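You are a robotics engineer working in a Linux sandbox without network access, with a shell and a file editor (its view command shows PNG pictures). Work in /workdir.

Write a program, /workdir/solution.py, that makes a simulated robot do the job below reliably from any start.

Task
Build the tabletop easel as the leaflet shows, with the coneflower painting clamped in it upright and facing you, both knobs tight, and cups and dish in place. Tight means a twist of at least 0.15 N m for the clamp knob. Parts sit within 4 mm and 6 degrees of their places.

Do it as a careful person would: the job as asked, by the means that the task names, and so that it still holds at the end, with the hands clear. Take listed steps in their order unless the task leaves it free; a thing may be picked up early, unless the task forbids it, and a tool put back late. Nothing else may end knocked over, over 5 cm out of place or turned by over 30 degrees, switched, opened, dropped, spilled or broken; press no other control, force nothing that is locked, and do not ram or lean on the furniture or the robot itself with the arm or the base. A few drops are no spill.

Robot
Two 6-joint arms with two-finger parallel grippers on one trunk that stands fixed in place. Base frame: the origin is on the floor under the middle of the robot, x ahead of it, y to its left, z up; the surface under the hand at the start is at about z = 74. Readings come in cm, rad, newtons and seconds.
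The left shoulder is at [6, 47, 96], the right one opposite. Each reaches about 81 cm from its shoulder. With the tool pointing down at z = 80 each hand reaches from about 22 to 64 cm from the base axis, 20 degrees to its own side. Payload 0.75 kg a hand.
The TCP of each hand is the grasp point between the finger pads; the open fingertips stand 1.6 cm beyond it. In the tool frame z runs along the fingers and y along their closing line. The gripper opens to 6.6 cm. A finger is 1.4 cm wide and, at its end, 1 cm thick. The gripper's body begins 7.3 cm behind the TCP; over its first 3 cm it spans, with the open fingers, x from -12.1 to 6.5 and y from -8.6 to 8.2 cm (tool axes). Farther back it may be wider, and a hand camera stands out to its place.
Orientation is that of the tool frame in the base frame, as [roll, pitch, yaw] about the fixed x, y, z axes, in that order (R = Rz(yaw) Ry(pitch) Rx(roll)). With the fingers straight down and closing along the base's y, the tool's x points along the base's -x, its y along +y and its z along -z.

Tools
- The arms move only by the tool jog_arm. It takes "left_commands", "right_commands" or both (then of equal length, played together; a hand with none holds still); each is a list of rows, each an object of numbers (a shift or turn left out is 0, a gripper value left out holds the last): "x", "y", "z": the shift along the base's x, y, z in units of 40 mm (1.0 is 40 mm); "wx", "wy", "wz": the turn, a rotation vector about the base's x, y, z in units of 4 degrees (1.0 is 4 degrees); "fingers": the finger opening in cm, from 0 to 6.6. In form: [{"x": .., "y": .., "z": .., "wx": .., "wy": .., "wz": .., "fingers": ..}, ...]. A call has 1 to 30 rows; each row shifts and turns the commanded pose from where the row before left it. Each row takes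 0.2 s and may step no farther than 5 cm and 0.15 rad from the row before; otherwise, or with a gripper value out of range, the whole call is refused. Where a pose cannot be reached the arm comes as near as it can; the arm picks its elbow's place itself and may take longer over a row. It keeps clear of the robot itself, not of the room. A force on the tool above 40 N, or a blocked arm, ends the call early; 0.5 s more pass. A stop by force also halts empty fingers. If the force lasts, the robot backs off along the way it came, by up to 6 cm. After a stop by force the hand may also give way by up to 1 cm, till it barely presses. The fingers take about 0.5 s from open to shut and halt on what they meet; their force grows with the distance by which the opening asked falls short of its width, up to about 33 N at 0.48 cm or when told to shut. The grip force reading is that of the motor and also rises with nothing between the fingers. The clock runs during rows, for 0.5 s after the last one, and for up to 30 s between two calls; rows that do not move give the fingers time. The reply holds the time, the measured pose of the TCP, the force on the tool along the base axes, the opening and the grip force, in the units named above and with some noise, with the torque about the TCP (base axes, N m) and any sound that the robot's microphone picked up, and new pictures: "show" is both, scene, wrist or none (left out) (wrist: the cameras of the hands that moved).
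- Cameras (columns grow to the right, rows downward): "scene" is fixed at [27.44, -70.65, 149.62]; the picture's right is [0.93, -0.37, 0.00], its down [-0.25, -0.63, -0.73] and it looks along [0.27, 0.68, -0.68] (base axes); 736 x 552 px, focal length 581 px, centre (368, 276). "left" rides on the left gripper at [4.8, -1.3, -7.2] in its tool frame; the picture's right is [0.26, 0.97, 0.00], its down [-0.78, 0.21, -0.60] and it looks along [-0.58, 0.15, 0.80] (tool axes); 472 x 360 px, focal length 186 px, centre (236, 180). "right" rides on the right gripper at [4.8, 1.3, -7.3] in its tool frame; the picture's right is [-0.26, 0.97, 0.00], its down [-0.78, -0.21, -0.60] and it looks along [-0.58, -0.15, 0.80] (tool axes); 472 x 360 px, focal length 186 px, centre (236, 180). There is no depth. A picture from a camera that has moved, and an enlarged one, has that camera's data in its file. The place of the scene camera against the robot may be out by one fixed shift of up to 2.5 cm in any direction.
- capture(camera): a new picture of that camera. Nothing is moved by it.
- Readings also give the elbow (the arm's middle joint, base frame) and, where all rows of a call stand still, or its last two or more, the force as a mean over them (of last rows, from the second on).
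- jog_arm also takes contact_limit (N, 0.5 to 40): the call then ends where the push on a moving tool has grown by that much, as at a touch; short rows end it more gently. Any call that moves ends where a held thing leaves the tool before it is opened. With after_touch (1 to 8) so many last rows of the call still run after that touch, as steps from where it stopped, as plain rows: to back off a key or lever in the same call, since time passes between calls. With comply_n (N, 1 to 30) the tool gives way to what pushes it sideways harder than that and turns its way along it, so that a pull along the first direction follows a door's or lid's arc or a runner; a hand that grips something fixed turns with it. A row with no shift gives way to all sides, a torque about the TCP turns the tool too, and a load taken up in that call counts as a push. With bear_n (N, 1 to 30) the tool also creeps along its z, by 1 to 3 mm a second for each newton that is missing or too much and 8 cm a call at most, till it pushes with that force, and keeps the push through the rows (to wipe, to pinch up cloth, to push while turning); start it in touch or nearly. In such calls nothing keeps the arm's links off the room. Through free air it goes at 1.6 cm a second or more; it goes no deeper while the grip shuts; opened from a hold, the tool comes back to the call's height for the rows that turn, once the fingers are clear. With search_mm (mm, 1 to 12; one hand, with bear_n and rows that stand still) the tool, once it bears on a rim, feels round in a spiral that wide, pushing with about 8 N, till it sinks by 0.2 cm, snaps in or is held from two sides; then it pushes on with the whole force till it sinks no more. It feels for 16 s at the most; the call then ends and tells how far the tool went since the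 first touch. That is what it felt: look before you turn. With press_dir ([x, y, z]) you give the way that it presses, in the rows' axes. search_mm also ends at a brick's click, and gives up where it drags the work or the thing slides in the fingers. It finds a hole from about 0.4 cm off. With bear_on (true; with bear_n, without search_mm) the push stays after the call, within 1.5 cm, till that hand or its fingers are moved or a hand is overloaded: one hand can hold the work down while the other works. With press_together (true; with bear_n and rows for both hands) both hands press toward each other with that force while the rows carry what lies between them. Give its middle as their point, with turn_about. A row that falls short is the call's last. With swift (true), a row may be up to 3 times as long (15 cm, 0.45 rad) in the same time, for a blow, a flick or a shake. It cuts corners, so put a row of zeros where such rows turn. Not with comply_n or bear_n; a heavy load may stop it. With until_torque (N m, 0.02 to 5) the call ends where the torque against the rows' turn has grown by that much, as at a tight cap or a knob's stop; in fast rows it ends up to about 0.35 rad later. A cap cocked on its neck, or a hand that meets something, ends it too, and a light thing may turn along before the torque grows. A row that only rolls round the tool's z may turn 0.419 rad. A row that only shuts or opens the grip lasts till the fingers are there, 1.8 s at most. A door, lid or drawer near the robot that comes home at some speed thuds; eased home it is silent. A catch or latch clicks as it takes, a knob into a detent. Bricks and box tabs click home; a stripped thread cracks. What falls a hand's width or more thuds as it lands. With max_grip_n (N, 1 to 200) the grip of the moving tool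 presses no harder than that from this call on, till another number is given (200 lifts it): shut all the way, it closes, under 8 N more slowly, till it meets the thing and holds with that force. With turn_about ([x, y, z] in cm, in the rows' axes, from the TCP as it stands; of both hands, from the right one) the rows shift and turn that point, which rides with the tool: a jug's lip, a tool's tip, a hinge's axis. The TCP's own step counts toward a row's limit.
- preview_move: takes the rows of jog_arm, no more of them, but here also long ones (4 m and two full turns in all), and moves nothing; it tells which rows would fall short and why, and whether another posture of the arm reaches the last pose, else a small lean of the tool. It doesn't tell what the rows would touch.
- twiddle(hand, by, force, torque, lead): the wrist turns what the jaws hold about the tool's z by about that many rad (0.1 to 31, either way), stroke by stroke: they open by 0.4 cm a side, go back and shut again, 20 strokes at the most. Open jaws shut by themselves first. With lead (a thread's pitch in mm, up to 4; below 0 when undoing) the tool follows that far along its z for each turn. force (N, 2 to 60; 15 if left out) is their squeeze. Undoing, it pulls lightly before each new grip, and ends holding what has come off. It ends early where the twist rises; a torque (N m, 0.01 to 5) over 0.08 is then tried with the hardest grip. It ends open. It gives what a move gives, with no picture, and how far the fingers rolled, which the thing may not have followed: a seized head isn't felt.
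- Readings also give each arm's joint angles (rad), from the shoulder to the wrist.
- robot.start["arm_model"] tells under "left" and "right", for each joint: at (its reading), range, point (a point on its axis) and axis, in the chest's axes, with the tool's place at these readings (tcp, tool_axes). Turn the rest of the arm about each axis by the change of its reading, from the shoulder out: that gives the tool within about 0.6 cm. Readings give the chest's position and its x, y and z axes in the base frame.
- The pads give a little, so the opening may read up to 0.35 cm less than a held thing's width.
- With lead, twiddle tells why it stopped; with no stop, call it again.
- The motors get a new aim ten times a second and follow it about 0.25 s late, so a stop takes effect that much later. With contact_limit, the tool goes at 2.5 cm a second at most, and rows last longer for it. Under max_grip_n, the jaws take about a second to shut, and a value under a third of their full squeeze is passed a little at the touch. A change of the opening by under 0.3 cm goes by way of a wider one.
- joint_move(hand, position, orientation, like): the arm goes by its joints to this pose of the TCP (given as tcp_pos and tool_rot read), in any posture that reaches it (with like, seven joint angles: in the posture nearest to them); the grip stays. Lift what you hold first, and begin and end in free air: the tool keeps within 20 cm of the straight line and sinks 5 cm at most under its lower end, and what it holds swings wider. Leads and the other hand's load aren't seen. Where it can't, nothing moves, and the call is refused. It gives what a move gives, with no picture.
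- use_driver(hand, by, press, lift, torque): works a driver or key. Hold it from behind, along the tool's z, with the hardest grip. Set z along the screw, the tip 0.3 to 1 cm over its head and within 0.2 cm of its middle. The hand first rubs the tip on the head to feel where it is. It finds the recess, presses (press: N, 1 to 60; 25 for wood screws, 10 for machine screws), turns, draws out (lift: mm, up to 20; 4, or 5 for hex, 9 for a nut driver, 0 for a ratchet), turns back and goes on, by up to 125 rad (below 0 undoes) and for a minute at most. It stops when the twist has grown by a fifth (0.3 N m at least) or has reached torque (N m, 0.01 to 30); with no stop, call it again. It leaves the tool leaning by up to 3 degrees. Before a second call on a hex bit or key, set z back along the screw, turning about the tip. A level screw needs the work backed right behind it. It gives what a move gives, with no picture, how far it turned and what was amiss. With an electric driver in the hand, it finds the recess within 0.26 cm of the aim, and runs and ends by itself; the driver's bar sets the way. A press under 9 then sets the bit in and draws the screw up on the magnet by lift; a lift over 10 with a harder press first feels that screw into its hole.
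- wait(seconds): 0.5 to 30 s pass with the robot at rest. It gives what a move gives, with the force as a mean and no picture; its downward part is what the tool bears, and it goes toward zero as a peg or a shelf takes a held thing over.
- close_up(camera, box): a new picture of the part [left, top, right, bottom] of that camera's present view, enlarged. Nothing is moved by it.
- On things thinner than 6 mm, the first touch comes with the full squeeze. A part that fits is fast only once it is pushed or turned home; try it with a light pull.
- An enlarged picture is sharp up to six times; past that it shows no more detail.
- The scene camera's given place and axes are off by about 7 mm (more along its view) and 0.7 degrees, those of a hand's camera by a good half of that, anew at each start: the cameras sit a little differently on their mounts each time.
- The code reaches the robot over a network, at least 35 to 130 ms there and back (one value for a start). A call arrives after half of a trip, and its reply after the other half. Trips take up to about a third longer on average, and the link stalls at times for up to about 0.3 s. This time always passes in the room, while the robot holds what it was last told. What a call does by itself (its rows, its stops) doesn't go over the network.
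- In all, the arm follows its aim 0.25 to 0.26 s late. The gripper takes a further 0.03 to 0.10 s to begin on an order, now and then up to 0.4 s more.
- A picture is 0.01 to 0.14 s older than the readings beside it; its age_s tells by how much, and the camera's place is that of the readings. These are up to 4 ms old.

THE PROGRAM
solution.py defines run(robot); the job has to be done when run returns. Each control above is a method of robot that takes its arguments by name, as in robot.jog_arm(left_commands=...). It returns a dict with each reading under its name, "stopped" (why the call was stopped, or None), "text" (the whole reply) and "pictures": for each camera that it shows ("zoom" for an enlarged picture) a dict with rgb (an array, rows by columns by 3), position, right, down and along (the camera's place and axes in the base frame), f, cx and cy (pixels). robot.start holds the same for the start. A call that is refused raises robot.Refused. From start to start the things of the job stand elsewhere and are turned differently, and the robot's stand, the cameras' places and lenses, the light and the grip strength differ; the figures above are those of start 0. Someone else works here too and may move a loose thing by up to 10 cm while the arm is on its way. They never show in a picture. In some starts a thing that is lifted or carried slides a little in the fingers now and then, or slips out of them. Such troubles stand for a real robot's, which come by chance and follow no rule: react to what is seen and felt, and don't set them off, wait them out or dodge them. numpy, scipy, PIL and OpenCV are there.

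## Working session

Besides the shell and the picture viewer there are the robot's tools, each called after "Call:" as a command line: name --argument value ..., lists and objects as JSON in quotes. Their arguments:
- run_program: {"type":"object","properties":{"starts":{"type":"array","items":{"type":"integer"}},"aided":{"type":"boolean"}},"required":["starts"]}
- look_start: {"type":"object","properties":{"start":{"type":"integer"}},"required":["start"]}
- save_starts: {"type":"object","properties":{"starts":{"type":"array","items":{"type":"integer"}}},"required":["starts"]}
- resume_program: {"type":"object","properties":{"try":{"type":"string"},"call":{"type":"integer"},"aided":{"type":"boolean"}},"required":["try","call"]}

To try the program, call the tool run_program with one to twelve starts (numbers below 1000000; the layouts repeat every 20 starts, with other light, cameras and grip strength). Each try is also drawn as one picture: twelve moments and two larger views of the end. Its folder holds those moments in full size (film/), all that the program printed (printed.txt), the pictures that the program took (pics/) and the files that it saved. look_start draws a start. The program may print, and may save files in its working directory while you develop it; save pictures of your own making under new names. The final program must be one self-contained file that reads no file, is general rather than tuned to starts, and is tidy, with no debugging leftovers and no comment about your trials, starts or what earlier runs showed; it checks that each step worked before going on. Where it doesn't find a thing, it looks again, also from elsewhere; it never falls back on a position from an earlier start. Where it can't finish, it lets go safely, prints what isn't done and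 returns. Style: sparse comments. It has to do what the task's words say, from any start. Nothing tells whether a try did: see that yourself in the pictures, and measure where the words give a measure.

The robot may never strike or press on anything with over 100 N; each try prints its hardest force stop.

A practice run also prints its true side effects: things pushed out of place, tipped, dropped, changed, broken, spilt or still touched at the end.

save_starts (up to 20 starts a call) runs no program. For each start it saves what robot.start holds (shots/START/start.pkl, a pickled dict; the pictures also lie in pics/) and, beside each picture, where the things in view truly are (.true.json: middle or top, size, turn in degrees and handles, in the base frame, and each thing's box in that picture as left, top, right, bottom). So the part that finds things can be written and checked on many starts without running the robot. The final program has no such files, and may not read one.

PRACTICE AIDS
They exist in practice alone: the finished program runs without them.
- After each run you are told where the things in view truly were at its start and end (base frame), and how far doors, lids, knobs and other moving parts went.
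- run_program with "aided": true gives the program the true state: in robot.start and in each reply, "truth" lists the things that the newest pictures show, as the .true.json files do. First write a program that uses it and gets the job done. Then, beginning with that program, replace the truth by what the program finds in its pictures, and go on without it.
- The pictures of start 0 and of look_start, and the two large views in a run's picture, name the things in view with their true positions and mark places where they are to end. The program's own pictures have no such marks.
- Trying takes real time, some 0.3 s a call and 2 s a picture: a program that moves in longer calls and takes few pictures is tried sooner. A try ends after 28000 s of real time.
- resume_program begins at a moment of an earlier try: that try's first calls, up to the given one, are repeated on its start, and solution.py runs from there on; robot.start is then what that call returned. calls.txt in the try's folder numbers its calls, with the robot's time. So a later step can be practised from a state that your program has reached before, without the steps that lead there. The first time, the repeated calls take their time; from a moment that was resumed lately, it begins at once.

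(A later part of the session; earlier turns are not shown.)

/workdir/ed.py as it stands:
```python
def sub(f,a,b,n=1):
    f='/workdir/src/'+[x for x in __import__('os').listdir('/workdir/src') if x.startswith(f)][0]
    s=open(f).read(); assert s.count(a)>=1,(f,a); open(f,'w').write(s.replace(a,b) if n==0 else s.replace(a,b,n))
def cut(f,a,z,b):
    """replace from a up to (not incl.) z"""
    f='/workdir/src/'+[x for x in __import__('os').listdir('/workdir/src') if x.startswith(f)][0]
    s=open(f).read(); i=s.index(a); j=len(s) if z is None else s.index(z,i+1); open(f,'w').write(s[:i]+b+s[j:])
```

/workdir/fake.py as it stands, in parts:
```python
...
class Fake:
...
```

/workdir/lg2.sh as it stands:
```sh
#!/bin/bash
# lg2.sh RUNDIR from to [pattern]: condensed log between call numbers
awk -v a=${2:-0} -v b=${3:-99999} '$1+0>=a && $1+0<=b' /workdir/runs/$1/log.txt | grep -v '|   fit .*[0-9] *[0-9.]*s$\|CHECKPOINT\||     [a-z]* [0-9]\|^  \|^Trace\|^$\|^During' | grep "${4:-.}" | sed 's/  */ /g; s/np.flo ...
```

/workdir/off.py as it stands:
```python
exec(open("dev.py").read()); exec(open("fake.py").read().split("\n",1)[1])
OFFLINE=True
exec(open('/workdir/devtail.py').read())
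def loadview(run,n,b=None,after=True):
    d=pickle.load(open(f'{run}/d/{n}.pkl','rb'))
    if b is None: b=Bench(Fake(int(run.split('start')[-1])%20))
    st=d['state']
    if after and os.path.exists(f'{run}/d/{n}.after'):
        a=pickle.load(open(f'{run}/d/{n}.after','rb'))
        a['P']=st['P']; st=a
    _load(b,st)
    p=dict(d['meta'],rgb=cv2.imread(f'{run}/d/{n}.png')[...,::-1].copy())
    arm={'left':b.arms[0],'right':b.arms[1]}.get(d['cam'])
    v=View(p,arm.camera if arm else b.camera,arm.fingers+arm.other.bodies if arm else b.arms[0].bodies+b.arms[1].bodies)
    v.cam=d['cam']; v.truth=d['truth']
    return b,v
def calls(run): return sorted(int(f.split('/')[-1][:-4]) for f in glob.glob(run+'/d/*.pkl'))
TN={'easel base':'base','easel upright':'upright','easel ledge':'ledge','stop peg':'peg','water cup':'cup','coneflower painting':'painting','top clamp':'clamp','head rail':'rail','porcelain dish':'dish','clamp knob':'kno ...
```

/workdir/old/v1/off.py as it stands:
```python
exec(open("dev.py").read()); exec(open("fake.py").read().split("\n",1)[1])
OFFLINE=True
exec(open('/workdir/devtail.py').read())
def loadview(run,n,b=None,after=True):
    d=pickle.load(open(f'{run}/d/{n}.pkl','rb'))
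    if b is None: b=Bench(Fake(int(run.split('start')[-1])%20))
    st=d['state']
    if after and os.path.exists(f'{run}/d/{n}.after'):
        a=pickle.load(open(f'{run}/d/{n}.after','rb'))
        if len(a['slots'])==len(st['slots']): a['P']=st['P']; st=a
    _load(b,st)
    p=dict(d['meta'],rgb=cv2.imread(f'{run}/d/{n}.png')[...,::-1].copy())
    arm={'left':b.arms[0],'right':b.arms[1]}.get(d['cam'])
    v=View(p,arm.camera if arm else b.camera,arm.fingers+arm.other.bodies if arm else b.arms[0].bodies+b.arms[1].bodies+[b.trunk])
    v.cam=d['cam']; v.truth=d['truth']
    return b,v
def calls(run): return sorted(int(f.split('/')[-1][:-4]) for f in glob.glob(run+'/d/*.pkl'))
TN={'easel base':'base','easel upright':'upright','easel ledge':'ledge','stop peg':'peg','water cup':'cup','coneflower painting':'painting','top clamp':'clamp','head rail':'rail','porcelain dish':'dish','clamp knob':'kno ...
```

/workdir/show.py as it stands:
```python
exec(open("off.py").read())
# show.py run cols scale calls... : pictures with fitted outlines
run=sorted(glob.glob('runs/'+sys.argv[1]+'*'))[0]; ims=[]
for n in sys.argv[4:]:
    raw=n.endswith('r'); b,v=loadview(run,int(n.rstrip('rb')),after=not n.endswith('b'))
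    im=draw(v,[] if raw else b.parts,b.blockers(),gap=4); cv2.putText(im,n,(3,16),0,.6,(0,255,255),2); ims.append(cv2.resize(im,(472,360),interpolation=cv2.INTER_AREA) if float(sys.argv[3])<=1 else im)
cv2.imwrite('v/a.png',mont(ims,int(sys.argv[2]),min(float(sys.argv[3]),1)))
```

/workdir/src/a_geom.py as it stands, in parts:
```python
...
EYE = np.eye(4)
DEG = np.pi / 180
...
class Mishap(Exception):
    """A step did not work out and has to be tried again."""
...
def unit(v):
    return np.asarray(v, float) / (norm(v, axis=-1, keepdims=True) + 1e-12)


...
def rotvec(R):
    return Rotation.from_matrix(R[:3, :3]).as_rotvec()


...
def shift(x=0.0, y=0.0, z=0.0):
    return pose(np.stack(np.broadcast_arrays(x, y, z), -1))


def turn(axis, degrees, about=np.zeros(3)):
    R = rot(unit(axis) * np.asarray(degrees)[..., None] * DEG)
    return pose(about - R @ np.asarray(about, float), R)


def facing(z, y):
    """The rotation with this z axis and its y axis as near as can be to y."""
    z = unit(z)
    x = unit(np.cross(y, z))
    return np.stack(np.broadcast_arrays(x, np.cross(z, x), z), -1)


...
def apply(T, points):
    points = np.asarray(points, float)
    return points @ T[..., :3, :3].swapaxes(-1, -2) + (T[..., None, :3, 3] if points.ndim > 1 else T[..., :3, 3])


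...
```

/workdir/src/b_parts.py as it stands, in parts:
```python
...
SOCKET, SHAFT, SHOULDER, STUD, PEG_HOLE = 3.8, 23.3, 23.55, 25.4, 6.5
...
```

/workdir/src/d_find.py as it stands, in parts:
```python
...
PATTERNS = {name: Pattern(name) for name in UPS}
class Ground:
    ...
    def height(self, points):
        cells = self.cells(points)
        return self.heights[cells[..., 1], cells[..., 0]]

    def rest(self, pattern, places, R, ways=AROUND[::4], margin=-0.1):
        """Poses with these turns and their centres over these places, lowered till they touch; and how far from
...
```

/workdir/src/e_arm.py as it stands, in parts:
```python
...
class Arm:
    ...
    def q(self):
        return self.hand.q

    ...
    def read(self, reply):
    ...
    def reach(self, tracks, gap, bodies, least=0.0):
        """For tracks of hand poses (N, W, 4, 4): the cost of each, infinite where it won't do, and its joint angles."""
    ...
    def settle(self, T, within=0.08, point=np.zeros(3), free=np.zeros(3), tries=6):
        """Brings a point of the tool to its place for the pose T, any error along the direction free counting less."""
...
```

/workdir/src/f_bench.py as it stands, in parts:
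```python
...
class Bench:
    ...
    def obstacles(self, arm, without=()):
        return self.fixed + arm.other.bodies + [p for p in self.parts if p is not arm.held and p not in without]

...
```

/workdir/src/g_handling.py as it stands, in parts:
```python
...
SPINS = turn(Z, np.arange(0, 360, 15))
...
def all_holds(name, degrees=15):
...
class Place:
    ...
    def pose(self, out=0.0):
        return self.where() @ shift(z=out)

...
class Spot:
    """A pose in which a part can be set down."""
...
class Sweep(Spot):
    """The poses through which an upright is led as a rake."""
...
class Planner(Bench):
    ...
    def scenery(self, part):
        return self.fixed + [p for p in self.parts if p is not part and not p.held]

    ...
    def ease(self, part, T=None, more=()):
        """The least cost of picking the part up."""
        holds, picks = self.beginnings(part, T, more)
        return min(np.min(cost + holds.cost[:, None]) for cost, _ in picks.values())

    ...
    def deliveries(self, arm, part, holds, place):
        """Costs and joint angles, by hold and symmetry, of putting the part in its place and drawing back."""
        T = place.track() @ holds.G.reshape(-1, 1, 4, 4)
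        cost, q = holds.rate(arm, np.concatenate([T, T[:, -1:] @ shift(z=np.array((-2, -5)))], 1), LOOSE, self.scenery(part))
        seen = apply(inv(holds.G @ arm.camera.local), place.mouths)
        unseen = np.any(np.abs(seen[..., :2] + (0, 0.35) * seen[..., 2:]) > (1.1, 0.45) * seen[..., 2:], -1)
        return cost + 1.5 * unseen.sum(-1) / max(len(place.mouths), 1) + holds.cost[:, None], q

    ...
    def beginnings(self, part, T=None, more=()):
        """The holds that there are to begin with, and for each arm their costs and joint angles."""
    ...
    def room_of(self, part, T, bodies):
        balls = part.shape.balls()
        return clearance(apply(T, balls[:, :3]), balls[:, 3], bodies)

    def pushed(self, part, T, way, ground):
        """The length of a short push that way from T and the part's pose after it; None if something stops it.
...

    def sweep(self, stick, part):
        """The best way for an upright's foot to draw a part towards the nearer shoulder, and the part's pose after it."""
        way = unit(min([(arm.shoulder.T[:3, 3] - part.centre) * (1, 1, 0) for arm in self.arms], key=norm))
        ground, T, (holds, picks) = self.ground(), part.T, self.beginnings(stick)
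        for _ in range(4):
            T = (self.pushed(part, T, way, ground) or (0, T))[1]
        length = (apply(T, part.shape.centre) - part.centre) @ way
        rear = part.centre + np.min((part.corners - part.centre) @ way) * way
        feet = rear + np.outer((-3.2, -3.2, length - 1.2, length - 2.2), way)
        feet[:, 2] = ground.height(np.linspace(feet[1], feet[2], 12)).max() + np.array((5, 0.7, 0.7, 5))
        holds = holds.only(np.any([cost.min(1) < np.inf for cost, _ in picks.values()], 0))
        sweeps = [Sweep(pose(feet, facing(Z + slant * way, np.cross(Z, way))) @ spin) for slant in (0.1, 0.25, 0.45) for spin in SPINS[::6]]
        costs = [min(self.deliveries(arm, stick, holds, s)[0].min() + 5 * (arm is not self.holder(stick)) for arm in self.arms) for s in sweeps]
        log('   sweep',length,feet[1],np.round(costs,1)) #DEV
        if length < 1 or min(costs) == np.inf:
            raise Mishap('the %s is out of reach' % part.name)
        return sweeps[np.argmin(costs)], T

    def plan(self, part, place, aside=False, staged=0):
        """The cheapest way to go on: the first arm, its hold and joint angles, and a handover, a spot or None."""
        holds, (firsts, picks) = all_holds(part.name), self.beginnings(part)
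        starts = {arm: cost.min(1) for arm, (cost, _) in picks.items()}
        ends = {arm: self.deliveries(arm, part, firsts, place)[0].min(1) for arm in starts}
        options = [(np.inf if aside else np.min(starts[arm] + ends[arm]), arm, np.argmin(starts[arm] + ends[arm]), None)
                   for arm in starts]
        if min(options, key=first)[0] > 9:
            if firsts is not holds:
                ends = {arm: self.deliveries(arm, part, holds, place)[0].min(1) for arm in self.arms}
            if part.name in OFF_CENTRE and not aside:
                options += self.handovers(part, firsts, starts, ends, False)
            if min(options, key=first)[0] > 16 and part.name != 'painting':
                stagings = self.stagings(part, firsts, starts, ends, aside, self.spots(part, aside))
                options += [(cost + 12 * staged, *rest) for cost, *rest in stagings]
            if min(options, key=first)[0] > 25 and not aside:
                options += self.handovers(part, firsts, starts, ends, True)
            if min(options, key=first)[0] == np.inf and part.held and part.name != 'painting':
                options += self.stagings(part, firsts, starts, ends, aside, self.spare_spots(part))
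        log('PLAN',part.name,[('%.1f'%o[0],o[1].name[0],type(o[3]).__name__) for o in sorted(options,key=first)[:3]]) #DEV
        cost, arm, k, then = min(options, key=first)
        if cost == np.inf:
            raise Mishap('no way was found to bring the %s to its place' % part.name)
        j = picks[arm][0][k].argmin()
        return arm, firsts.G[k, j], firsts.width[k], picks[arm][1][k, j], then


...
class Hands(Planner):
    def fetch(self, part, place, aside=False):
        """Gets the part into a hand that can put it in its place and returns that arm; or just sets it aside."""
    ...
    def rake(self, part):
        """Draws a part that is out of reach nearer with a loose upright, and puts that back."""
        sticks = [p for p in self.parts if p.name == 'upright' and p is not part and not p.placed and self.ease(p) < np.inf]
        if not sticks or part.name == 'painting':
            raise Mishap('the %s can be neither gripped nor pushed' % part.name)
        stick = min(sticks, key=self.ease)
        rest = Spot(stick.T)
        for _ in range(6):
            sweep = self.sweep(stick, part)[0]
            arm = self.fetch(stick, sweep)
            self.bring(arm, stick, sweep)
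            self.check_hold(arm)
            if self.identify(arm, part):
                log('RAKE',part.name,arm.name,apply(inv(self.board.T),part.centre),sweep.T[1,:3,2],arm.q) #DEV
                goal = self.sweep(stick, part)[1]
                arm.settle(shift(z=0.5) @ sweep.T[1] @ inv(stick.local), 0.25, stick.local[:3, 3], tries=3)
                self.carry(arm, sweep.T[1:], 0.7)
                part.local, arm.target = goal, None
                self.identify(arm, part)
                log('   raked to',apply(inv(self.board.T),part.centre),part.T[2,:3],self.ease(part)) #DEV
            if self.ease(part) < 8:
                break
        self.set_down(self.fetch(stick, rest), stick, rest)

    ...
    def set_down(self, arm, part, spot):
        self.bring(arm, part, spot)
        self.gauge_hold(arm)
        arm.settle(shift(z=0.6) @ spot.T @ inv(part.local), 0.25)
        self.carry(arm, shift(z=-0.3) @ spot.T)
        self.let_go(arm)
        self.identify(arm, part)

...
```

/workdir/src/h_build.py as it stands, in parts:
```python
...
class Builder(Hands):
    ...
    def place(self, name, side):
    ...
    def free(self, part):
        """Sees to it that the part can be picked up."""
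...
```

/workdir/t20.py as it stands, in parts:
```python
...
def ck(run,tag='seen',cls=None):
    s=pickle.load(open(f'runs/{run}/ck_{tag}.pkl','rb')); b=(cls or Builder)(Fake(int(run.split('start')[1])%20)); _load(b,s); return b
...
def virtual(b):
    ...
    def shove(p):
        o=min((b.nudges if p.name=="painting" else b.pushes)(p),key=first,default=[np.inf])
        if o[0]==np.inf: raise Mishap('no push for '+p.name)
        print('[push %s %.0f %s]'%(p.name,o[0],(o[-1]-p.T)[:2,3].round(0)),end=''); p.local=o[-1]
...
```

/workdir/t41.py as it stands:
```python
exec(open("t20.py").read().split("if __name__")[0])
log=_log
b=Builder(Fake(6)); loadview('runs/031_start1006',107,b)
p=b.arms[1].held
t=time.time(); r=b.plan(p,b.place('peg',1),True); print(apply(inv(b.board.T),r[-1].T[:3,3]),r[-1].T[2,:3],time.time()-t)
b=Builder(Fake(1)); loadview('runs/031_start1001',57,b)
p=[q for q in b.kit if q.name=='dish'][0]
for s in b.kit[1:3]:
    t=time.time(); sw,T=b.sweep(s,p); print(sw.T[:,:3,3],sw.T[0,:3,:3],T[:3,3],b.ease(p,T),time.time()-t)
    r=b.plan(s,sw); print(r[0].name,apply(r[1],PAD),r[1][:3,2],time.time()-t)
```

```bash
cd /workdir; cat > t22.py <<'EOF'
from ed import *
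cut('g','    def sweep(self, stick, part):','    def plan(self','''    def sweep(self, stick, part):
        """The best way for an end of an upright to draw a part towards the nearer shoulder, and the part's pose after it."""
        near = min(self.arms, key=lambda arm: norm(arm.shoulder.T[:3, 3] - part.centre))
        way, ground, T = unit((near.shoulder.T[:3, 3] - part.centre) * (1, 1, 0)), self.ground(), part.T
        for _ in range(4):
            T = (self.pushed(part, T, way, ground) or (0, T))[1]
        length = (apply(T, part.shape.centre) - part.centre) @ way
        rear = part.centre + np.min((part.corners - part.centre) @ way) * way
        tips = rear + np.outer((-3.2, -3.2, length - 1.2, length - 2.2), way)
        tips[:, 2] = ground.height(np.linspace(tips[1], tips[2], 12)).max() + np.array((5, 0.7, 0.7, 5))
        firsts, picks = self.beginnings(stick)

        def toil(sweep):
            direct = picks[near][0].min(1) + self.deliveries(near, stick, firsts, sweep)[0].min(1) if near in picks else np.inf
            return min(np.min(direct), self.deliveries(near, stick, all_holds('upright'), sweep)[0].min() + 10)

        ends = ((EYE, 0), (shift(z=STUD - 0.3) @ turn(X, 180), 2))
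        options = [(Sweep(pose(tips, facing(Z + slant * way, np.cross(Z, way))) @ spin @ end), extra + 2 * slant)
                   for slant in (0.15, 0.35, 0.55) for spin in SPINS[::6] for end, extra in ends]
        cost, sweep = min([(toil(sweep) + extra, sweep) for sweep, extra in options], key=first)
        log('   sweep',length,tips[1],'%.1f'%cost,sweep.T[0,2,:3]) #DEV
        if length < 1 or cost == np.inf:
            raise Mishap('the %s is out of reach' % part.name)
        return sweep, T

''')
sub('g','''            sweep = self.sweep(stick, part)[0]
''','''            sweep, goal = self.sweep(stick, part)
''')
sub('g','''                goal = self.sweep(stick, part)[1]
                arm.settle(shift(z=0.5) @ sweep.T[1] @ inv(stick.local), 0.25, stick.local[:3, 3], tries=3)
''','''                tip = apply(stick.local, Z * STUD * (sweep.T[1, 2, 2] < 0))
                arm.settle(shift(z=0.5) @ sweep.T[1] @ inv(stick.local), 0.25, tip, tries=3)
''')
EOF
python t22.py; python t41.py | tail -12
cat > t42.py <<'EOF'
# virtual rake coverage
exec(open("t20.py").read().split("if __name__")[0])
run=sys.argv[1]; rng=np.random.default_rng(int(run[-2:]))
for trial in range(8):
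    b=ck(run); virtual(b); b.base.placed=True
    sh=np.array([a.shoulder.T[:3,3] for a in b.arms])
    ps=[p for p in b.kit[3:] if p.found and p.name!='painting']
    p=sorted(ps,key=lambda p:-norm((sh-p.centre)[:,:2],axis=1).min())[trial%3]
    d0=norm((sh-p.centre)[:,:2],axis=1).min()
    for _ in range(200):
        a=rng.uniform(0,6.28); T=shift(*(rng.uniform(7,10)*np.array((np.cos(a),np.sin(a)))),0)@p.T
        T,w=b.ground().rest(PATTERNS[p.name],apply(T,p.shape.centre)[None],T[None,:3,:3]); T=T[0]
        d=norm((sh-apply(T,p.shape.centre))[:,:2],axis=1).min()
        if d>d0+6 and w[0]<0.1 and b.room_of(p,T,[x for x in b.scenery(p) if x not in(b.board,b.table)])>0.5: break
    else: continue
    p.local=T; t=time.time(); print(run[-4:],p.name,'%.0f->%.0f'%(d0,d),apply(inv(b.board.T),p.centre).round(0),end=' ')
    def rake(part):
        sticks=[q for q in b.parts if q.name=='upright' and b.ease(q)<np.inf]; s=min(sticks,key=b.ease); rest=Spot(s.T)
        for _ in range(6):
            sw,goal=b.sweep(s,part); b.fetch(s,sw); part.local=goal; print('[rake%s]'%('S' if sw.T[1,2,2]<0 else 'F'),end='')
            if b.ease(part)<8: break
        b.set_down(b.fetch(s,rest),s,rest)
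    b.rake=rake
    try: b.free(p); print(' ok %.1f'%b.ease(p),end='')
    except Mishap as e: print(' FAIL',e,end='')
    print(' %.0fs'%(time.time()-t),flush=True)
EOF
nproc; for r in 0 1 2 3 4 5 6 7 8 9; do (timeout 400 python t42.py 031_start100$r > /tmp/r$r.txt 2>&1 &) ; done; sleep 200; cat /tmp/r?.txt | cut -c1-150
```

```text
 [-0.    0.48  0.88]] [ 72.56 -15.62  74.  ] 2.7907024623314163 2.3046107292175293
0 0| PLAN upright [('8.8', 'l', 'tuple'), ('inf', 'l', 'NoneType'), ('inf', 'r', 'NoneType')]
left [ 0.  0. 12.] [0.97 0.   0.26] 2.865908622741699
0 0|    sweep 5.199999999999864 [ 83.53 -10.46  74.7 ] 14.6 [-0.    0.48  0.88]
[[ 83.53 -10.46  79.  ]
 [ 83.53 -10.46  74.7 ]
 [ 77.01 -13.53  74.7 ]
 [ 77.91 -13.1   79.  ]] [[ 0.43  0.79 -0.44]
 [-0.91  0.37 -0.2 ]
 [-0.    0.48  0.88]] [ 72.56 -15.62  74.  ] 2.7907024623314163 1.4847540855407715
0 0| PLAN upright [('9.0', 'l', 'tuple'), ('inf', 'l', 'NoneType'), ('inf', 'r', 'NoneType')]
left [ 0.  0. 12.] [0.97 0.   0.26] 2.1241564750671387
2
1000 peg 70->77 [19.  4. -0.]  FAIL no push for peg 17s
1000 rail 69->76 [ 29. -22.  -0.]  ok 9.5 13s
1000 peg 70->77 [19.  2. -0.]  FAIL no push for peg 17s
1000 rail 69->76 [ 31. -26.  -0.]  ok 10.8 5s
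1000 peg 70->78 [24. -4. -0.]  FAIL no push for peg 20s
1001 peg 69->78 [23. 13.  1.]  FAIL no push for peg 19s
1001 peg 66->73 [ 28. -29.   1.]  ok 2.7 3s
1001 peg 69->75 [21. 15.  1.]  FAIL no push for peg 17s
1001 peg 66->74 [ 28. -22.   1.]  ok 4.3 9s
1001 dish 72->78 [20.  4.  0.]  FAIL no push for dish 17s
1001 peg 69->78 [21. 10.  1.]  FAIL no push for peg 16s
1002 knob 71->80 [23. 10. -0.]  FAIL no push for knob 15s
1002 knob 69->76 [25. -8. -0.]  FAIL no push for knob 14s
1002 dish 68->75 [ 27. -17.  -0.]  ok 8.7 7s
1002 knob 71->80 [21.  6. -0.]  FAIL no push for knob 15s
1002 knob 69->75 [23. -6. -0.]  FAIL no push for knob 18s
1002 dish 68->77 [ 31. -20.  -0.]  FAIL no push for dish 13s
1002 knob 71->79 [21. 10. -0.]  FAIL no push for knob 10s
1002 knob 69->77 [ 27. -10.  -0.]  FAIL no push for knob 5s
1003 peg 71->80 [27.  4.  1.]  FAIL no push for peg 17s
1003 knob 62->68 [ 9. -1.  1.]  ok 3.2 7s
1003 peg 71->79 [28.  7.  1.]  FAIL no push for peg 18s
1003 knob 62->68 [9. 0. 1.]  ok 2.3 7s
1003 peg 71->80 [25.  0.  1.]  FAIL no push for peg 19s
1004 knob 67->73 [ 28. -20.  -0.]  ok 5.1 3s
1004 knob 60->67 [23. 22. -0.]  ok 3.6 4s
1004 knob 67->74 [ 25. -10.  -0.]  FAIL no push for knob 23s
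1004 knob 60->67 [23. 21. -0.] l_cup  ok 2.4 55s
1004 knob 67->76 [ 26. -10.  -0.]  FAIL no push for knob 7s
1005 peg 74->82 [28. -2.  1.]  FAIL no push for peg 21s
1005 dish 69->78 [ 32. -14.  -0.]  FAIL no push for dish 17s
1005 knob 62->70 [14. -1.  1.]  ok 3.2 5s
1005 peg 74->82 [30. -4.  1.]  FAIL no push for peg 16s
1005 dish 69->78 [ 30. -12.  -0.]  FAIL no push for dish 14s
1005 knob 62->72 [16. -2.  1.]  ok 3.1 3s
1005 peg 74->81 [30. -5.  1.]  FAIL no push for peg 16s
1005 dish 69->76 [ 31. -17.  -0.]  ok 8.7 2s
1006 knob 71->79 [30. -1. -0.]  FAIL no push for knob 18s
1006 dish 70->76 [22. -7. -0.]  FAIL no push for dish 18s
1006 peg 62->70 [18. -3.  1.]  ok 2.0 5s
1006 knob 71->80 [26. -8. -0.]  FAIL no push for knob 15s
1006 dish 70->77 [ 22. -10.  -0.]  FAIL no push for dish 15s
1006 peg 62->70 [17. -4.  1.]  ok 1.9 4s
1006 knob 71->80 [28. -7. -0.]  FAIL no push for knob 16s
1006 dish 70->76 [21. -9. -0.]  FAIL no push for dish 7s
1007 peg 65->72 [22.  1.  1.]  ok 2.5 4s
1007 peg 64->72 [ 17. -11.   1.]  ok 2.3 4s
1007 knob 63->69 [22.  8. -0.]  ok 2.7 4s
1007 peg 65->72 [16. -6.  2.]  ok 1.8 4s
1007 peg 64->71 [15. -6.  2.]  ok 1.7 5s
1007 knob 63->71 [22.  5. -0.]  ok 3.0 3s
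1007 peg 65->72 [20. -1.  1.]  ok 2.1 4s
1007 peg 64->71 [ 16. -10.   2.]  ok 1.9 4s
1008 knob 71->79 [25.  2. -0.]  FAIL no push for knob 18s
1008 rail 70->77 [ 34. -22.  -0.]  ok 6.6 13s
1008 knob 66->72 [16. -0.  1.]  ok 3.6 3s
1008 knob 71->78 [26. -2. -0.]  FAIL no push for knob 17s
1008 rail 70->77 [ 34. -25.  -0.]  ok 6.5 6s
1008 knob 66->73 [16.  1.  1.]  ok 3.7 4s
1008 knob 71->78 [25. -1. -0.]  FAIL no push for knob 17s
1008 rail 70->77 [ 31. -15.  -0.]  ok 6.2 6s
1009 knob 71->79 [26. -5. -0.]  FAIL no push for knob 18s
1009 peg 69->77 [ 23. -12.   1.]  FAIL no push for peg 20s
1009 knob 71->81 [27. -6. -0.]  FAIL no push for knob 15s
1009 peg 69->75 [20. -7.  1.]  ok 8.3 6s
1009 knob 71->78 [28.  1. -0.]  FAIL no push for knob 15s
1009 peg 69->78 [22. -8.  1.]  FAIL no push for peg 14s
```

```bash
cd /workdir; sed -i "s/if o\[0\]==np.inf: raise Mishap('no push for '+p.name)/if o[0]==np.inf: return b.rake(p)/" t20.py; sed -i 's/range(8)/(0,1,3)/' t42.py; for r in 0 1 2 3 4 5 6 8 9; do (timeout 400 python t42.py 031_start100$r > /tmp/r$r.txt 2>&1 &) ; done; rm /tmp/r7.txt; sleep 5; while pgrep -f t42.py >/dev/null; do sleep 3; done; cat /tmp/r?.txt | cut -c1-150
```

```text
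1000 peg 70->77 [19.  4. -0.]  FAIL the peg is out of reach 36s
1001 peg 69->78 [23. 13.  1.] l[rakeS]_upr  ok 4.3 44s
1002 knob 71->80 [23. 10. -0.] l[rakeS] FAIL the knob is out of reach 41s
1002 knob 69->76 [25. -8. -0.] l>r[rakeF]>l_upr  ok 3.0 38s
1002 knob 71->78 [19.  5. -0.] l>r[rakeF] FAIL the knob is out of reach 26s
1003 peg 71->80 [27.  4.  1.] l[rakeS]_upr  ok 7.2 45s
1004 knob 67->73 [ 28. -20.  -0.]  ok 5.1 3s
1004 knob 67->74 [ 25. -10.  -0.] l>r[rakeF]>l_upr  ok 2.6 56s
1005 peg 74->82 [28. -2.  1.] l>r[rakeF][rakeF]>l_upr  ok 2.0 58s
1005 dish 69->78 [ 32. -14.  -0.] l>r[rakeF]>l_upr  ok 2.8 31s
1005 peg 74->82 [30. -4.  1.] l>r[rakeF][rakeF]>l_upr  ok 2.0 23s
1006 knob 71->79 [30. -1. -0.] l[rakeF][rakeF]_upr  ok 2.8 49s
1006 dish 70->76 [22. -7. -0.] l[rakeF] FAIL the dish is out of reach 35s
1006 knob 71->80 [31.  1. -0.] l[rakeF][rakeF]_upr  ok 2.9 26s
1008 knob 71->79 [25.  2. -0.] l[rakeF][rakeF]_upr  ok 6.1 49s
1008 rail 70->77 [ 34. -22.  -0.]  ok 6.6 13s
1008 knob 71->78 [23.  2. -0.] l[rakeF]_upr  ok 5.3 27s
1009 knob 71->79 [26. -5. -0.] l[rakeF][rakeF]_upr  ok 4.7 49s
1009 peg 69->77 [ 23. -12.   1.] l[rakeF]_upr  ok 1.9 36s
1009 knob 71->79 [30.  2. -0.] l[rakeF][rakeF]_upr  ok 2.6 24s
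```

```bash
cd /workdir; cat > t22.py <<'EOF'
from ed import *
cut('g','    def sweep(self, stick, part):','        rear = part.centre + np.min(','''    def sweep(self, stick, part):
        """The cost of the best way for an end of an upright to draw a part nearer, that way, and the part's pose after it."""
        near = min(self.arms, key=lambda arm: norm(arm.shoulder.T[:3, 3] - part.centre))
        inward, ground = unit((near.shoulder.T[:3, 3] - part.centre) * (1, 1, 0)), self.ground()

        def drawn(way):
            T = part.T
            for _ in range(4):
                T = (self.pushed(part, T, way, ground) or (0, T))[1]
            return way, T

        way, T = max(map(drawn, apply(turn(Z, np.arange(-75, 76, 15)), inward)), key=lambda end: end[1][:3, 3] @ inward)
        length = (apply(T, part.shape.centre) - part.centre) @ way
''')
cut('g','        options = [(Sweep(pose(tips','    def plan(self','''        options = [(Sweep(pose(tips, facing(Z + slant * inward, np.cross(Z, way))) @ spin @ end), extra + 2 * slant)
                   for slant in (0.15, 0.35, 0.55) for spin in SPINS[::6] for end, extra in ends]
        return min([(toil(sweep) + extra if length > 1 else np.inf, sweep, T) for sweep, extra in options], key=first)

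''')
sub('g','''            sweep, goal = self.sweep(stick, part)
''','''            cost, sweep, goal = self.sweep(stick, part)
            if cost == np.inf:
                break
''')
sub('g','''            if self.ease(part) < 8:
                break
        self.set_down(''','''            if self.ease(part) < 6:
                break
        if not stick.held:
            raise Mishap('the %s is out of reach' % part.name)
        self.set_down(''')
EOF
python t22.py; python - <<'EOF'
s=open('/workdir/t42.py').read()
s=s.replace("sw,goal=b.sweep(s,part); b.fetch","c,sw,goal=b.sweep(s,part)\n            if c==np.inf: break\n            b.fetch").replace("b.ease(part)<8","b.ease(part)<6").replace("        b.set_down(b.fetch","        if not s.held: raise Mishap('out of reach')\n        b.set_down(b.fetch")
open('/workdir/t42.py','w').write(s)
EOF
sed -i 's/(0,1,3)/(0,1,3,4,6)/' t42.py; rm /tmp/r?.txt; for r in 0 1 2 6 9; do (timeout 500 python t42.py 031_start100$r > /tmp/r$r.txt 2>&1 &) ; done; sleep 5; while pgrep -f t42.py >/dev/null; do sleep 3; done; cat /tmp/r?.txt | cut -c1-150
```

```text
1000 peg 70->77 [19.  4. -0.] l>r[rakeF][rakeF][rakeF][rakeF]>l_upr  ok 4.3 68s
1000 peg 70->77 [19.  3. -0.] l>r[rakeF][rakeF][rakeF][rakeF]>l_upr  ok 4.1 53s
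1001 peg 69->78 [23. 13.  1.] l[rakeS]_upr  ok 4.3 25s
1001 peg 69->79 [23. 13.  1.] l[rakeS]_upr  ok 4.7 24s
1001 dish 72->78 [20.  4.  0.] l>r[rakeF]>l_upr  ok 5.3 31s
1002 knob 71->80 [23. 10. -0.] l[rakeS][rakeS]_upr  FAIL no way was found to bring the upright to its place 37s
1002 knob 69->76 [25. -8. -0.] l>r[rakeF]>l_upr  ok 3.0 27s
1002 knob 71->78 [19.  5. -0.] l>r[rakeF][rakeF]>l_upr  ok 4.2 33s
1002 knob 69->76 [25. -8. -0.] l>r[rakeF]>l_upr  ok 2.9 21s
1002 knob 71->80 [21.  6. -0.] l>r[rakeF][rakeF]>l_upr  ok 5.0 17s
1006 knob 71->79 [30. -1. -0.] l[rakeF][rakeF]_upr  ok 2.8 28s
1006 dish 70->76 [22. -7. -0.] l[rakeF][rakeF]_upr  ok 3.8 41s
1006 knob 71->80 [31.  1. -0.] l[rakeF][rakeF]_upr  ok 2.9 27s
1006 dish 70->77 [ 22. -10.  -0.] l>r[rakeF]>l_upr  ok 4.6 18s
1006 knob 71->79 [25. -9. -0.] l[rakeF]_upr l[rakeF]_upr  ok 4.1 18s
1009 knob 71->79 [26. -5. -0.] l[rakeF][rakeF]_upr  ok 3.0 31s
1009 peg 69->77 [ 23. -12.   1.] l[rakeF]_upr  ok 1.9 28s
1009 knob 71->79 [30.  2. -0.] l[rakeF][rakeF]_upr  ok 2.6 28s
1009 peg 69->76 [ 24. -14.   1.] l>r[rakeF]>l_upr  ok 1.9 23s
1009 knob 71->80 [30.  0. -0.] l[rakeF][rakeF]_upr  ok 2.7 18s
```

```bash
cd /workdir; echo 1004; W=150 ./lg2.sh 031_start1004 0 420 'STEP\|MISHAP\|entered\|sight\|hold\|REST' | head -60; echo 1002; grep -n '^124[0-3] ' runs/031_start1002/moves.txt | cut -c1-330; W=150 ./lg2.sh 031_start1002 1225 1260; echo 1007;  grep -n '^70[3-5] ' runs/031_start1007/moves.txt | cut -c1-400;  W=150 ./lg2.sh 031_start1007 690 720
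```

```text
1004
42 89| STEP upright 1
42 89| hold left [ 0. 0. 12.] z [1. 0. 0.] y [0. 1. 0.] q [-0.71 0.6 1.41 -0.07 1.1 -0.75]
54 128| hold left [ 0.09 0. 12. ] z [ 1. -0.02 0.02] y [ 0.02 1. -0. ] q [-0.71 0.67 1.44 -0.06 1.01 -0.77]
61 137| sight 2 off [0.4 0.18 2.11] [ 0.15 -0.94 0.65]
64 143| sight 1 off [-0.14 -0.14 0.96] [-13.97 14.08 0. ]
69 149| sight 1 off [-0.1 -0.12 0.72] [-14.05 14.09 -0.12]
70 155| entered to 0.66 [0.26 0.05] [-1.8 6.5 4.9]
77 158| sight 2 off [-0. 0.02 -1.28] [-0.8 0.66 0.61]
85 167| sight 2 off [-0. 0.02 -1.84] [0.02 0.33 0.25]
95 178| sight 2 off [ 0.01 0.01 -3.54] [-0.01 0.2 0.31]
103 189| REST upright [ 0.04 0.02 0.16 -0.08 0.24 0.79]
106 189| STEP upright -1
106 189| hold left [ 0. 0. 12.] z [ 0.97 0. -0.26] y [0. 1. 0.] q [-0.55 0.71 1.24 -0.2 1.39 -0.56]
118 210| hold left [ 0.27 0. 11.92] z [ 0.97 -0.01 -0.25] y [0.01 1. 0. ] q [-0.56 0.73 1.37 -0.22 1.25 -0.55]
125 223| sight 2 off [ 0.52 -0.03 2.39] [-0.17 -1.49 0.13]
129 229| sight 2 off [-0.22 -0.32 1.05] [-14.4 13.96 -0.14]
137 237| sight 2 off [-0.15 0. 0.67] [-13.8 14.22 0.22]
138 244| entered to -0.12 [0.43 0.15] [-4.7 13.3 7.1]
143 250| sight 2 off [-0.21 -0.07 0.71] [-14.22 14.59 0.27]
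151 259| sight 2 off [-0.21 -0.16 0.63] [-13.96 14.31 -0.23]
152 265| entered to 0.33 [ 0.01 -0.01] [-5.4 15.9 3.1]
156 270| sight 2 off [-0.13 -0.18 0.76] [-13.88 14.4 -0.26]
164 279| sight 2 off [-0.23 -0.32 0.71] [-14.31 14.22 -0.23]
165 285| entered to 0.25 [ 0.03 -0.04] [-0.8 3.5 4.8]
169 290| sight 2 off [-0.19 -0.22 1.13] [-13.95 14.21 -0.19]
177 299| sight 2 off [-0.23 -0.11 0.51] [-14.16 14.26 0.1 ]
178 305| entered to -0.07 [ 0.22 -0.03] [-3.3 10.8 3.6]
183 312| sight 2 off [-0.27 -0.2 0.98] [-14.38 14.44 0.29]
191 320| sight 2 off [-0.16 -0.17 0.91] [-14.27 14.18 0.2 ]
192 326| entered to 0.08 [ 0.07 -0.06] [-0.3 2.3 3.9]
196 332| sight 2 off [-0.31 -0.26 1.02] [-14.12 14.52 -0.12]
204 340| sight 2 off [-0.13 -0.2 0.69] [-14.28 14.14 -0.03]
205 346| entered to -0.08 [0.3 0.06] [-6.4 16.7 6.1]
210 353| sight 2 off [-0.24 -0.11 0.96] [-14.06 14.35 -0.08]
216 360| sight 2 off [-0.13 -0.15 0.71] [-14.05 13.89 0.2 ]
217 366| entered to 0.25 [ 0.09 -0.02] [-6.1 16.9 5.4]
221 371| sight 2 off [-0.15 -0.15 0.71] [-13.85 14.49 0.22]
223 371| sight 2 off [-0.14 -0.15 0.72] [-13.88 14.53 0.28]
224 378| entered to -0.06 [0.33 0.19] [-5.1 15.7 4.9]
226 381| MISHAP the upright does not go in
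238 395| STEP upright -1
238 395| hold left [ 0.12 -0.01 12.02] z [ 0.97 -0.02 -0.25] y [ 0.02 1. -0. ] q [ 0.31 -1.1 2.48 -0.03 0.51 0.02]
246 411| sight 2 off [-0.08 0.11 2.15] [-0.29 0.77 0.29]
249 415| sight 2 off [-0.17 -0.14 0.63] [-13.77 14.36 0.07]
251 415| sight 2 off [-0.17 -0.13 0.64] [-13.75 14.34 0.08]
252 422| entered to 0.39 [ 0.04 -0.04] [-6.3 15.8 3.4]
256 427| sight 2 off [-0.13 -0.25 1.1 ] [-14.54 14.49 0.36]
264 436| sight 2 off [-0.18 -0.18 0.75] [-13.92 13.95 -0.25]
265 442| entered to 0.14 [ 0.14 -0.07] [-5.6 14. 5.9]
269 447| sight 2 off [-0.24 -0.12 0.9 ] [-14.19 14.73 0.26]
273 451| sight 2 off [-0.15 -0.1 0.67] [-14.02 14.32 0.01]
274 457| entered to -0.06 [0.17 0.03] [-5.6 16.7 3.3]
278 463| sight 2 off [-0.26 -0.25 0.97] [-14.24 14.26 0.08]
286 471| sight 2 off [-0.17 -0.13 0.7 ] [-14.25 14.23 0.24]
287 478| entered to -0.09 [0.44 0.23] [-6. 16.6 4.8]
291 483| sight 2 off [-0.2 -0.19 0.87] [-14.06 14.28 -0.1 ]
299 492| sight 2 off [-0.11 -0.17 0.77] [-14.42 14.09 0.11]
300 498| entered to 0.08 [ 0.21 -0.08] [-5.5 15. 5.3]
305 504| sight 2 off [-0.29 -0.15 1.11] [-14.58 15.07 0.42]
313 513| sight 2 off [-0.12 -0.16 0.69] [-14.3 14.08 0.13]
1002
794:1240 jog_arm ('l', [-0.94, 0.72, 1.28, -0.06, 0.87, 0.12], [-0.94, 0.71, 1.27, -0.07, 0.87, 0.11], [-3.5, 3.7, 2.1], 4.04) 
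795:1241 jog_arm ('r', [0.24, -0.07, 1.52, 1.12, 0.74, -1.1], [0.56, 0.43, 2.15, 1.72, 0.73, -1.99], [0.0, 1.0, 3.5], 6.59) 
796:1242 jog_arm ('r', [0.41, 0.22, 1.92, 1.59, 0.73, -1.84], [0.56, 0.43, 2.15, 1.72, 0.73, -1.99], [-2.6, -1.3, -0.1], 6.59) 
1235 2215| closing, off by [ 0.02 0. -0.06] [ 8.3 -5.3 -4.3]
1236 2216| gap 4.04 for 4.20
1239 2218| PLAN cup [('0.5', 'l', 'NoneType')]
1239 2218| hold left [0.02 0. 2.5 ] z [-0.25 0.07 -0.97] y [-0.26 -0.97 0. ] q [-0.45 0.62 1.52 0.1 0.77 -0.46]
1242 2232| STOP stopped in row 13 (right hand): the force on the tool passed its limit at 45 N (the readings are from after the stop); the commanded p
1246 2232| sight 2 off [ 0.01 -0.17 2.09] [-0.26 -0.14 -0.07]
1249 2235| sight 2 off [-0.05 0.05 0.95] [-0.23 -0.13 -0.16]
1257 2244| sight 2 off [ 0.1 -0.01 0.36] [ 0.05 -0.1 0.18]
1258 2247| entered to 0.65 [ 0.03 -0.06] [ 1.1 -0.5 8.2]
1007
391:703 jog_arm ('r', [1.09, 0.68, 1.33, -0.14, 0.99, -0.05], [1.1, 0.63, 1.31, -0.15, 1.0, -0.05], [5.5, 9.9, -5.0], 0.01) 
392:704 jog_arm ('l', [-0.04, -1.01, 2.15, 0.02, 1.3, -0.03], [0.0, -1.01, 2.15, -0.0, 1.29, 0.0], [1.4, -1.7, 6.5], 4.34) 
393:705 jog_arm ('r', [1.0, 0.69, 1.55, 0.65, 1.0, -0.85], [0.63, 0.6, 1.98, 2.01, 1.01, -1.99], [-3.1, -4.8, -0.4], 6.59) 
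693 1178| STROKE True [ 0.24 0.12 -0.09] [-14.8 5.8 0.6] raw 0.67 gap 2.42 twist 0.81
699 1194| STROKE True [0.2 0.07 0.04] [-15.5 6.2 0.6] raw 0.46 gap 2.42 twist 0.58
705 1213| STOP stopped in row 10 (right hand): the arm was blocked (arm near the robot's body); the commanded pose is now the measured one
705 1213| MISHAP stopped in row 10 (right hand): the arm was blocked (arm near the robot's body); the commanded pose is now the measured one
711 1228| EASEL 0.81 [-5.54 0.13] 0.0
713 1228| trace knob 0.00 239 0.76 -0.03
713 1228| trace knob 0.45 243 0.77 -0.03
713 1228| REVIEW knob [-0.03 0. -0.03 0.76 0.9 0.07]
```

```bash
cd /workdir; W=150 ./lg2.sh 031_start1004 313 520 'STEP\|MISHAP\|entered\|hold\|REST\|PLAN' | head -40; for r in runs/031_start10*; do echo -n "$r: "; grep 'STEP\|entered' $r/log.txt | awk '/STEP/{n=$4} /entered/&&n=="upright"{printf "%s ", $5} /STEP/&&n=="upright"{printf "| "}'; echo; done; ls runs/031_start1004/d | grep png | sort -n | awk -F. '$1>125 && $1<226{printf "%s ",$1}'; ls runs/031_start1002/d | grep png | sort -n | awk -F. '$1>1236 && $1<1250{printf "%s ",$1}'
```

```text
314 520| entered to 0.17 [ 0.2 -0.05] [-6.3 15.5 4.6]
327 540| entered to 0.15 [ 0.04 -0.04] [-5.8 15.6 5.4]
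337 557| entered to -0.05 [0.26 0.05] [-5. 16.1 4.1]
338 559| MISHAP the upright does not go in
348 572| PLAN upright [('inf', 'l', 'NoneType')]
363 587| STEP upright -1
363 587| PLAN upright [('2.3', 'l', 'NoneType')]
363 587| hold left [ 0.11 -0.02 12.02] z [ 0.98 -0.02 -0.21] y [ 0.02 1. -0. ] q [ 0.28 -1.1 2.49 0.04 0.51 -0.04]
381 619| entered to -0.11 [0.4 0.22] [-4.8 15.7 4.5]
393 638| entered to 0.43 [ 0.09 -0.02] [-5.2 16.4 4.1]
406 659| entered to -0.07 [ 0.28 -0.05] [-1.7 4. 5.6]
419 679| entered to 0.23 [ 0.13 -0.01] [-6.5 14.4 5.6]
429 695| entered to 1.11 [-0.01 0. ] [ 6.7 -18.7 -3.3]
437 704| REST upright [ 0. -0.03 0.13 -0.15 0.21 1.03]
440 704| STEP peg 1
440 704| PLAN peg [('2.2', 'r', 'NoneType'), ('2.6', 'l', 'NoneType')]
440 704| hold right [0. 0. 0.85] z [-0.13 0.22 -0.97] y [-0.87 -0.5 -0. ] q [ 0.65 0.36 1.82 0.36 0.99 -1.69]
454 731| PLAN peg [('2.0', 'r', 'NoneType')]
454 731| hold right [-0.02 0. 0.74] z [-0.14 0.24 -0.96] y [-0.87 -0.5 0. ] q [ 0.7 0.44 1.83 0.38 0.89 -1.69]
471 751| entered to 0.64 [0.01 0.05] [ -5. -10.4 4.6]
477 758| REST peg [-0.05 -0. -0.03 -2.39 -3.55 2.74]
480 758| STEP peg -1
480 758| PLAN peg [('2.3', 'r', 'NoneType'), ('inf', 'l', 'NoneType')]
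480 758| hold right [0. 0. 0.85] z [-0.25 0.07 -0.97] y [-0.26 -0.97 -0. ] q [ 0.53 0.65 1.31 -0. 0.95 0.11]
497 791| PLAN peg [('1.8', 'r', 'NoneType')]
497 791| hold right [-0.05 -0.01 0.77] z [-0.26 0.06 -0.96] y [-0.24 -0.97 0. ] q [0.52 0.77 1.24 0.01 0.91 0.09]
514 816| entered to 0.62 [ 0.01 -0.01] [-4.4 -8.2 5.2]
520 822| REST peg [-0.05 -0. -0. -1.95 -3.82 -0.74]
runs/031_start1000: | -0.10 1.53 | 1.17 
runs/031_start1001: 
runs/031_start1002: | 1.05 | 1.35 
runs/031_start1003: | 0.82 | 0.05 0.92 
runs/031_start1004: | 0.66 | -0.12 0.33 0.25 -0.07 0.08 -0.08 0.25 -0.06 | 0.39 0.14 -0.06 -0.09 0.08 0.17 0.15 -0.05 | -0.11 0.43 -0.07 0.23 1.11 
runs/031_start1005: | 0.83 | 0.99 
runs/031_start1006: 
runs/031_start1007: | 1.23 | 0.99 
runs/031_start1008: | | 0.89 | 0.70 
runs/031_start1009: | 1.34 | 0.99 
128 129 136 137 142 143 150 151 155 156 163 164 168 169 176 177 182 183 190 191 195 196 203 204 209 210 215 216 220 221 222 223 1238 1239 1243 1244 1245 1246 1248 1249 
```

```bash
cd /workdir; python show.py 031_start1004 3 0.9 163 164 176 177 222 223; grep '^1[5-7][0-9] ' runs/031_start1004/moves.txt | cut -c1-200 | head -14
```

```text
152 jog_arm ('l', [-1.19, 0.91, 0.92, 1.11, 1.08, -1.68], [-1.19, 0.91, 0.91, 1.12, 1.08, -1.69], [-5.4, 15.9, 3.1], 1.89) 
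153 jog_arm ('l', [-1.18, 0.9, 0.9, 1.09, 1.09, -1.64], [-1.18, 0.87, 0.88, 1.09, 1.09, -1.63], [-1.2, 1.0, -6.4], 1.89) 
154 jog_arm ('l', [-1.06, 0.78, 1.02, 0.8, 0.9, -1.66], [-1.06, 0.74, 1.02, 0.81, 0.9, -1.67], [9.3, -19.0, -3.0], 1.89) 
157 jog_arm ('l', [-1.06, 0.78, 1.03, 0.81, 0.9, -1.68], [-1.06, 0.75, 1.03, 0.81, 0.9, -1.68], [8.6, -13.1, -3.4], 1.89) 
158 jog_arm ('l', [-1.06, 0.78, 1.03, 0.81, 0.91, -1.68], [-1.06, 0.77, 1.02, 0.81, 0.9, -1.67], [-6.8, 13.1, -2.5], 1.89) 
159 jog_arm ('l', [-1.06, 0.78, 1.02, 0.8, 0.9, -1.67], [-1.06, 0.77, 1.02, 0.81, 0.9, -1.67], [-0.4, -0.3, 0.0], 1.89) 
160 jog_arm ('l', [-1.06, 0.78, 1.03, 0.81, 0.9, -1.68], [-1.06, 0.77, 1.03, 0.81, 0.9, -1.67], [3.9, -5.9, 1.3], 1.89) 
161 jog_arm ('l', [-1.06, 0.78, 1.03, 0.81, 0.91, -1.67], [-1.06, 0.77, 1.02, 0.81, 0.9, -1.67], [-7.4, 14.8, -1.6], 1.89) 
162 jog_arm ('l', [-1.06, 0.78, 1.03, 0.8, 0.9, -1.68], [-1.06, 0.77, 1.02, 0.81, 0.9, -1.67], [-0.5, 0.8, 1.0], 1.89) 
165 jog_arm ('l', [-1.19, 0.91, 0.92, 1.11, 1.08, -1.68], [-1.19, 0.91, 0.91, 1.12, 1.08, -1.69], [-0.8, 3.5, 4.8], 1.89) 
166 jog_arm ('l', [-1.18, 0.9, 0.9, 1.09, 1.09, -1.63], [-1.18, 0.87, 0.88, 1.09, 1.1, -1.63], [0.6, -2.6, -6.8], 1.89) 
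167 jog_arm ('l', [-1.06, 0.78, 1.02, 0.8, 0.91, -1.66], [-1.06, 0.74, 1.02, 0.8, 0.9, -1.67], [10.0, -20.6, -3.1], 1.89) 
170 jog_arm ('l', [-1.06, 0.78, 1.03, 0.8, 0.9, -1.68], [-1.06, 0.74, 1.03, 0.82, 0.89, -1.68], [9.7, -17.6, -1.8], 1.89) 
171 jog_arm ('l', [-1.06, 0.78, 1.04, 0.82, 0.89, -1.69], [-1.06, 0.77, 1.03, 0.82, 0.89, -1.67], [4.0, -7.5, 3.2], 1.89) 
```

View /workdir/v/a.png

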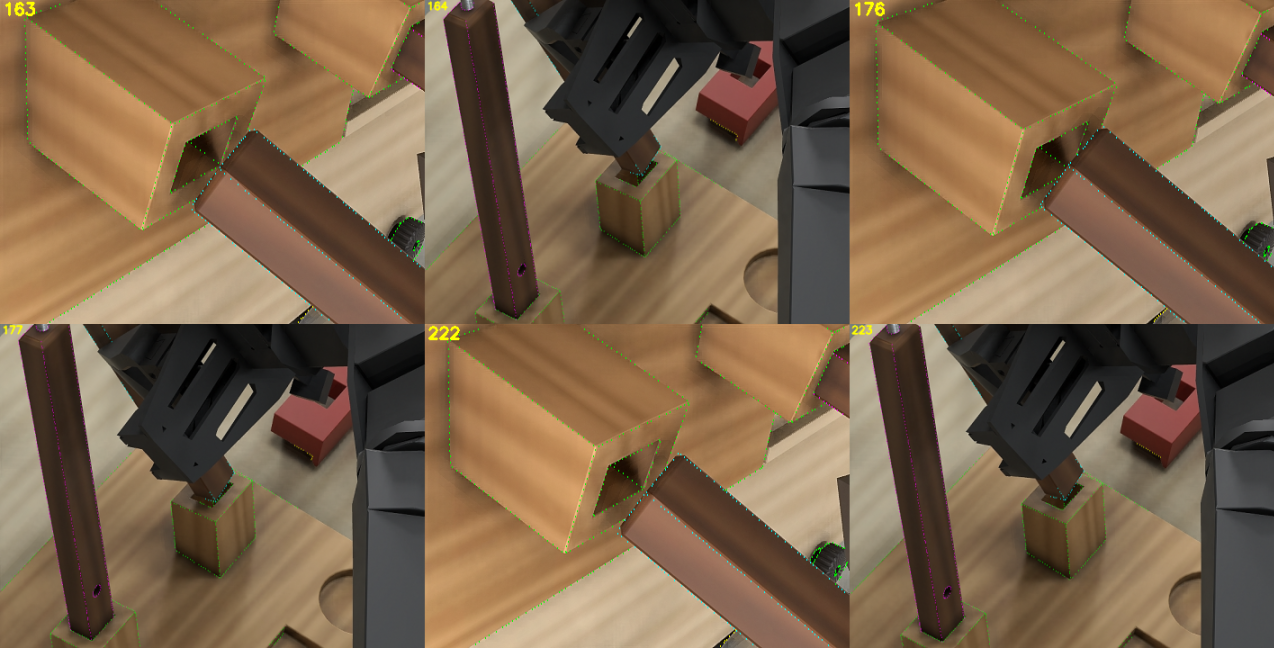

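```bash
cd /workdir; cat > t41.py <<'EOF'
exec(open("t20.py").read().split("if __name__")[0])
for run,n in ((1004,164),(1004,428),(1004,417)):
    b=Builder(Fake(run%20)); cs=calls(f'runs/031_start{run}'); n=max(c for c in cs if c<=n); loadview(f'runs/031_start{run}',n,b)
    arm=[a for a in b.arms if a.held][0]; part=arm.held; place=b.place('upright',-1)
    tracks = place.pose(place.depth) @ place.entries @ inv(part.local)
    print(n,rotvec(inv(place.pose())@part.T)/DEG)
    for least in (-2,-.6,-.1,.4): print(least,arm.reach(tracks, arm.width, b.obstacles(arm), least)[0])
    print([np.round(rotvec(e[0])/DEG) for e in place.entries])
EOF
python t41.py; grep 'sight\|entered' runs/031_start1004/log.txt | awk '$1>410 && $1<432' | cut -c1-120; for r in runs/031_start10*; do grep -B3 'entered' $r/log.txt | grep 'sight\|entered' | awk -v r=$r '/sight/{s=$0} /entered/{ if (s ~ /1[2-5]\.[0-9]* +-?1[2-5]\./) {match(s,/\] \[.*$/); print substr(r,15), substr(s,RSTART+2), $5}}' | head -3; done
```

```text
164 [-14.31  14.22  -0.23]
-2 [0.7   inf 1.07 1.31]
-0.6 [0.76  inf 1.12  inf]
-0.1 [0.8   inf 1.17  inf]
0.4 [0.89  inf 1.25  inf]
[array([-14.,  14.,   0.]), array([14., 14.,  0.]), array([-14., -14.,   0.]), array([ 14., -14.,   0.])]
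428 [ 14.51 -14.22  -0.32]
-2 [0.7   inf 1.05 1.08]
-0.6 [0.73  inf 1.07 1.1 ]
-0.1 [0.75  inf 1.08 1.11]
0.4 [0.79  inf 1.09 1.13]
[array([-14.,  14.,   0.]), array([14., 14.,  0.]), array([-14., -14.,   0.]), array([ 14., -14.,   0.])]
417 [-14.27  14.08   0.1 ]
-2 [0.7   inf 1.05 1.06]
-0.6 [0.73  inf 1.06 1.08]
-0.1 [0.75  inf 1.07 1.09]
0.4 [0.79  inf 1.09 1.11]
[array([-14.,  14.,   0.]), array([14., 14.,  0.]), array([-14., -14.,   0.]), array([ 14., -14.,   0.])]
411 665|    sight 2 off [-0.25 -0.27  1.09] [-14.27  14.15   0.04]
418 673|    sight 2 off [-0.12 -0.14  0.73] [-14.27  14.08   0.1 ]
419 679|    entered to 0.23 [ 0.13 -0.01] [-6.5 14.4  5.6]
424 686|    sight 2 off [0.14 0.12 1.15] [ 13.93 -13.53  -0.19]
428 689|    sight 2 off [0.18 0.1  0.71] [ 14.51 -14.22  -0.32]
429 695|    entered to 1.11 [-0.01  0.  ] [  6.7 -18.7  -3.3]
1000 [-13.82  14.24  -0.06] -0.10
1000 [ 14.5  -13.86  -0.24] 1.53
1000 [ 14.14 -14.13  -0.06] 1.17
1002 [-14.52  14.    -0.22] 1.05
1002 [14.08 14.08  0.1 ] 1.35
1003 [-14.47  14.09   0.04] 0.82
1003 [-14.18  14.11  -0.01] 0.05
1003 [-14.05  14.5   -0.27] 0.92
1004 [-14.05  14.09  -0.12] 0.66
1004 [-13.8   14.22   0.22] -0.12
1004 [-13.96  14.31  -0.23] 0.33
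1005 [-13.98  14.33  -0.29] 0.83
1005 [-13.78  14.1   -0.52] 0.99
1007 [ 14.13 -14.23   0.16] 1.23
1007 [-14.59  14.05  -0.11] 0.99
1008 [ 14.19 -13.92   0.12] 0.89
1008 [-14.61  14.    -0.02] 0.70
1009 [ 13.77 -14.25  -0.15] 1.34
1009 [-14.5   14.23   0.12] 0.99
```

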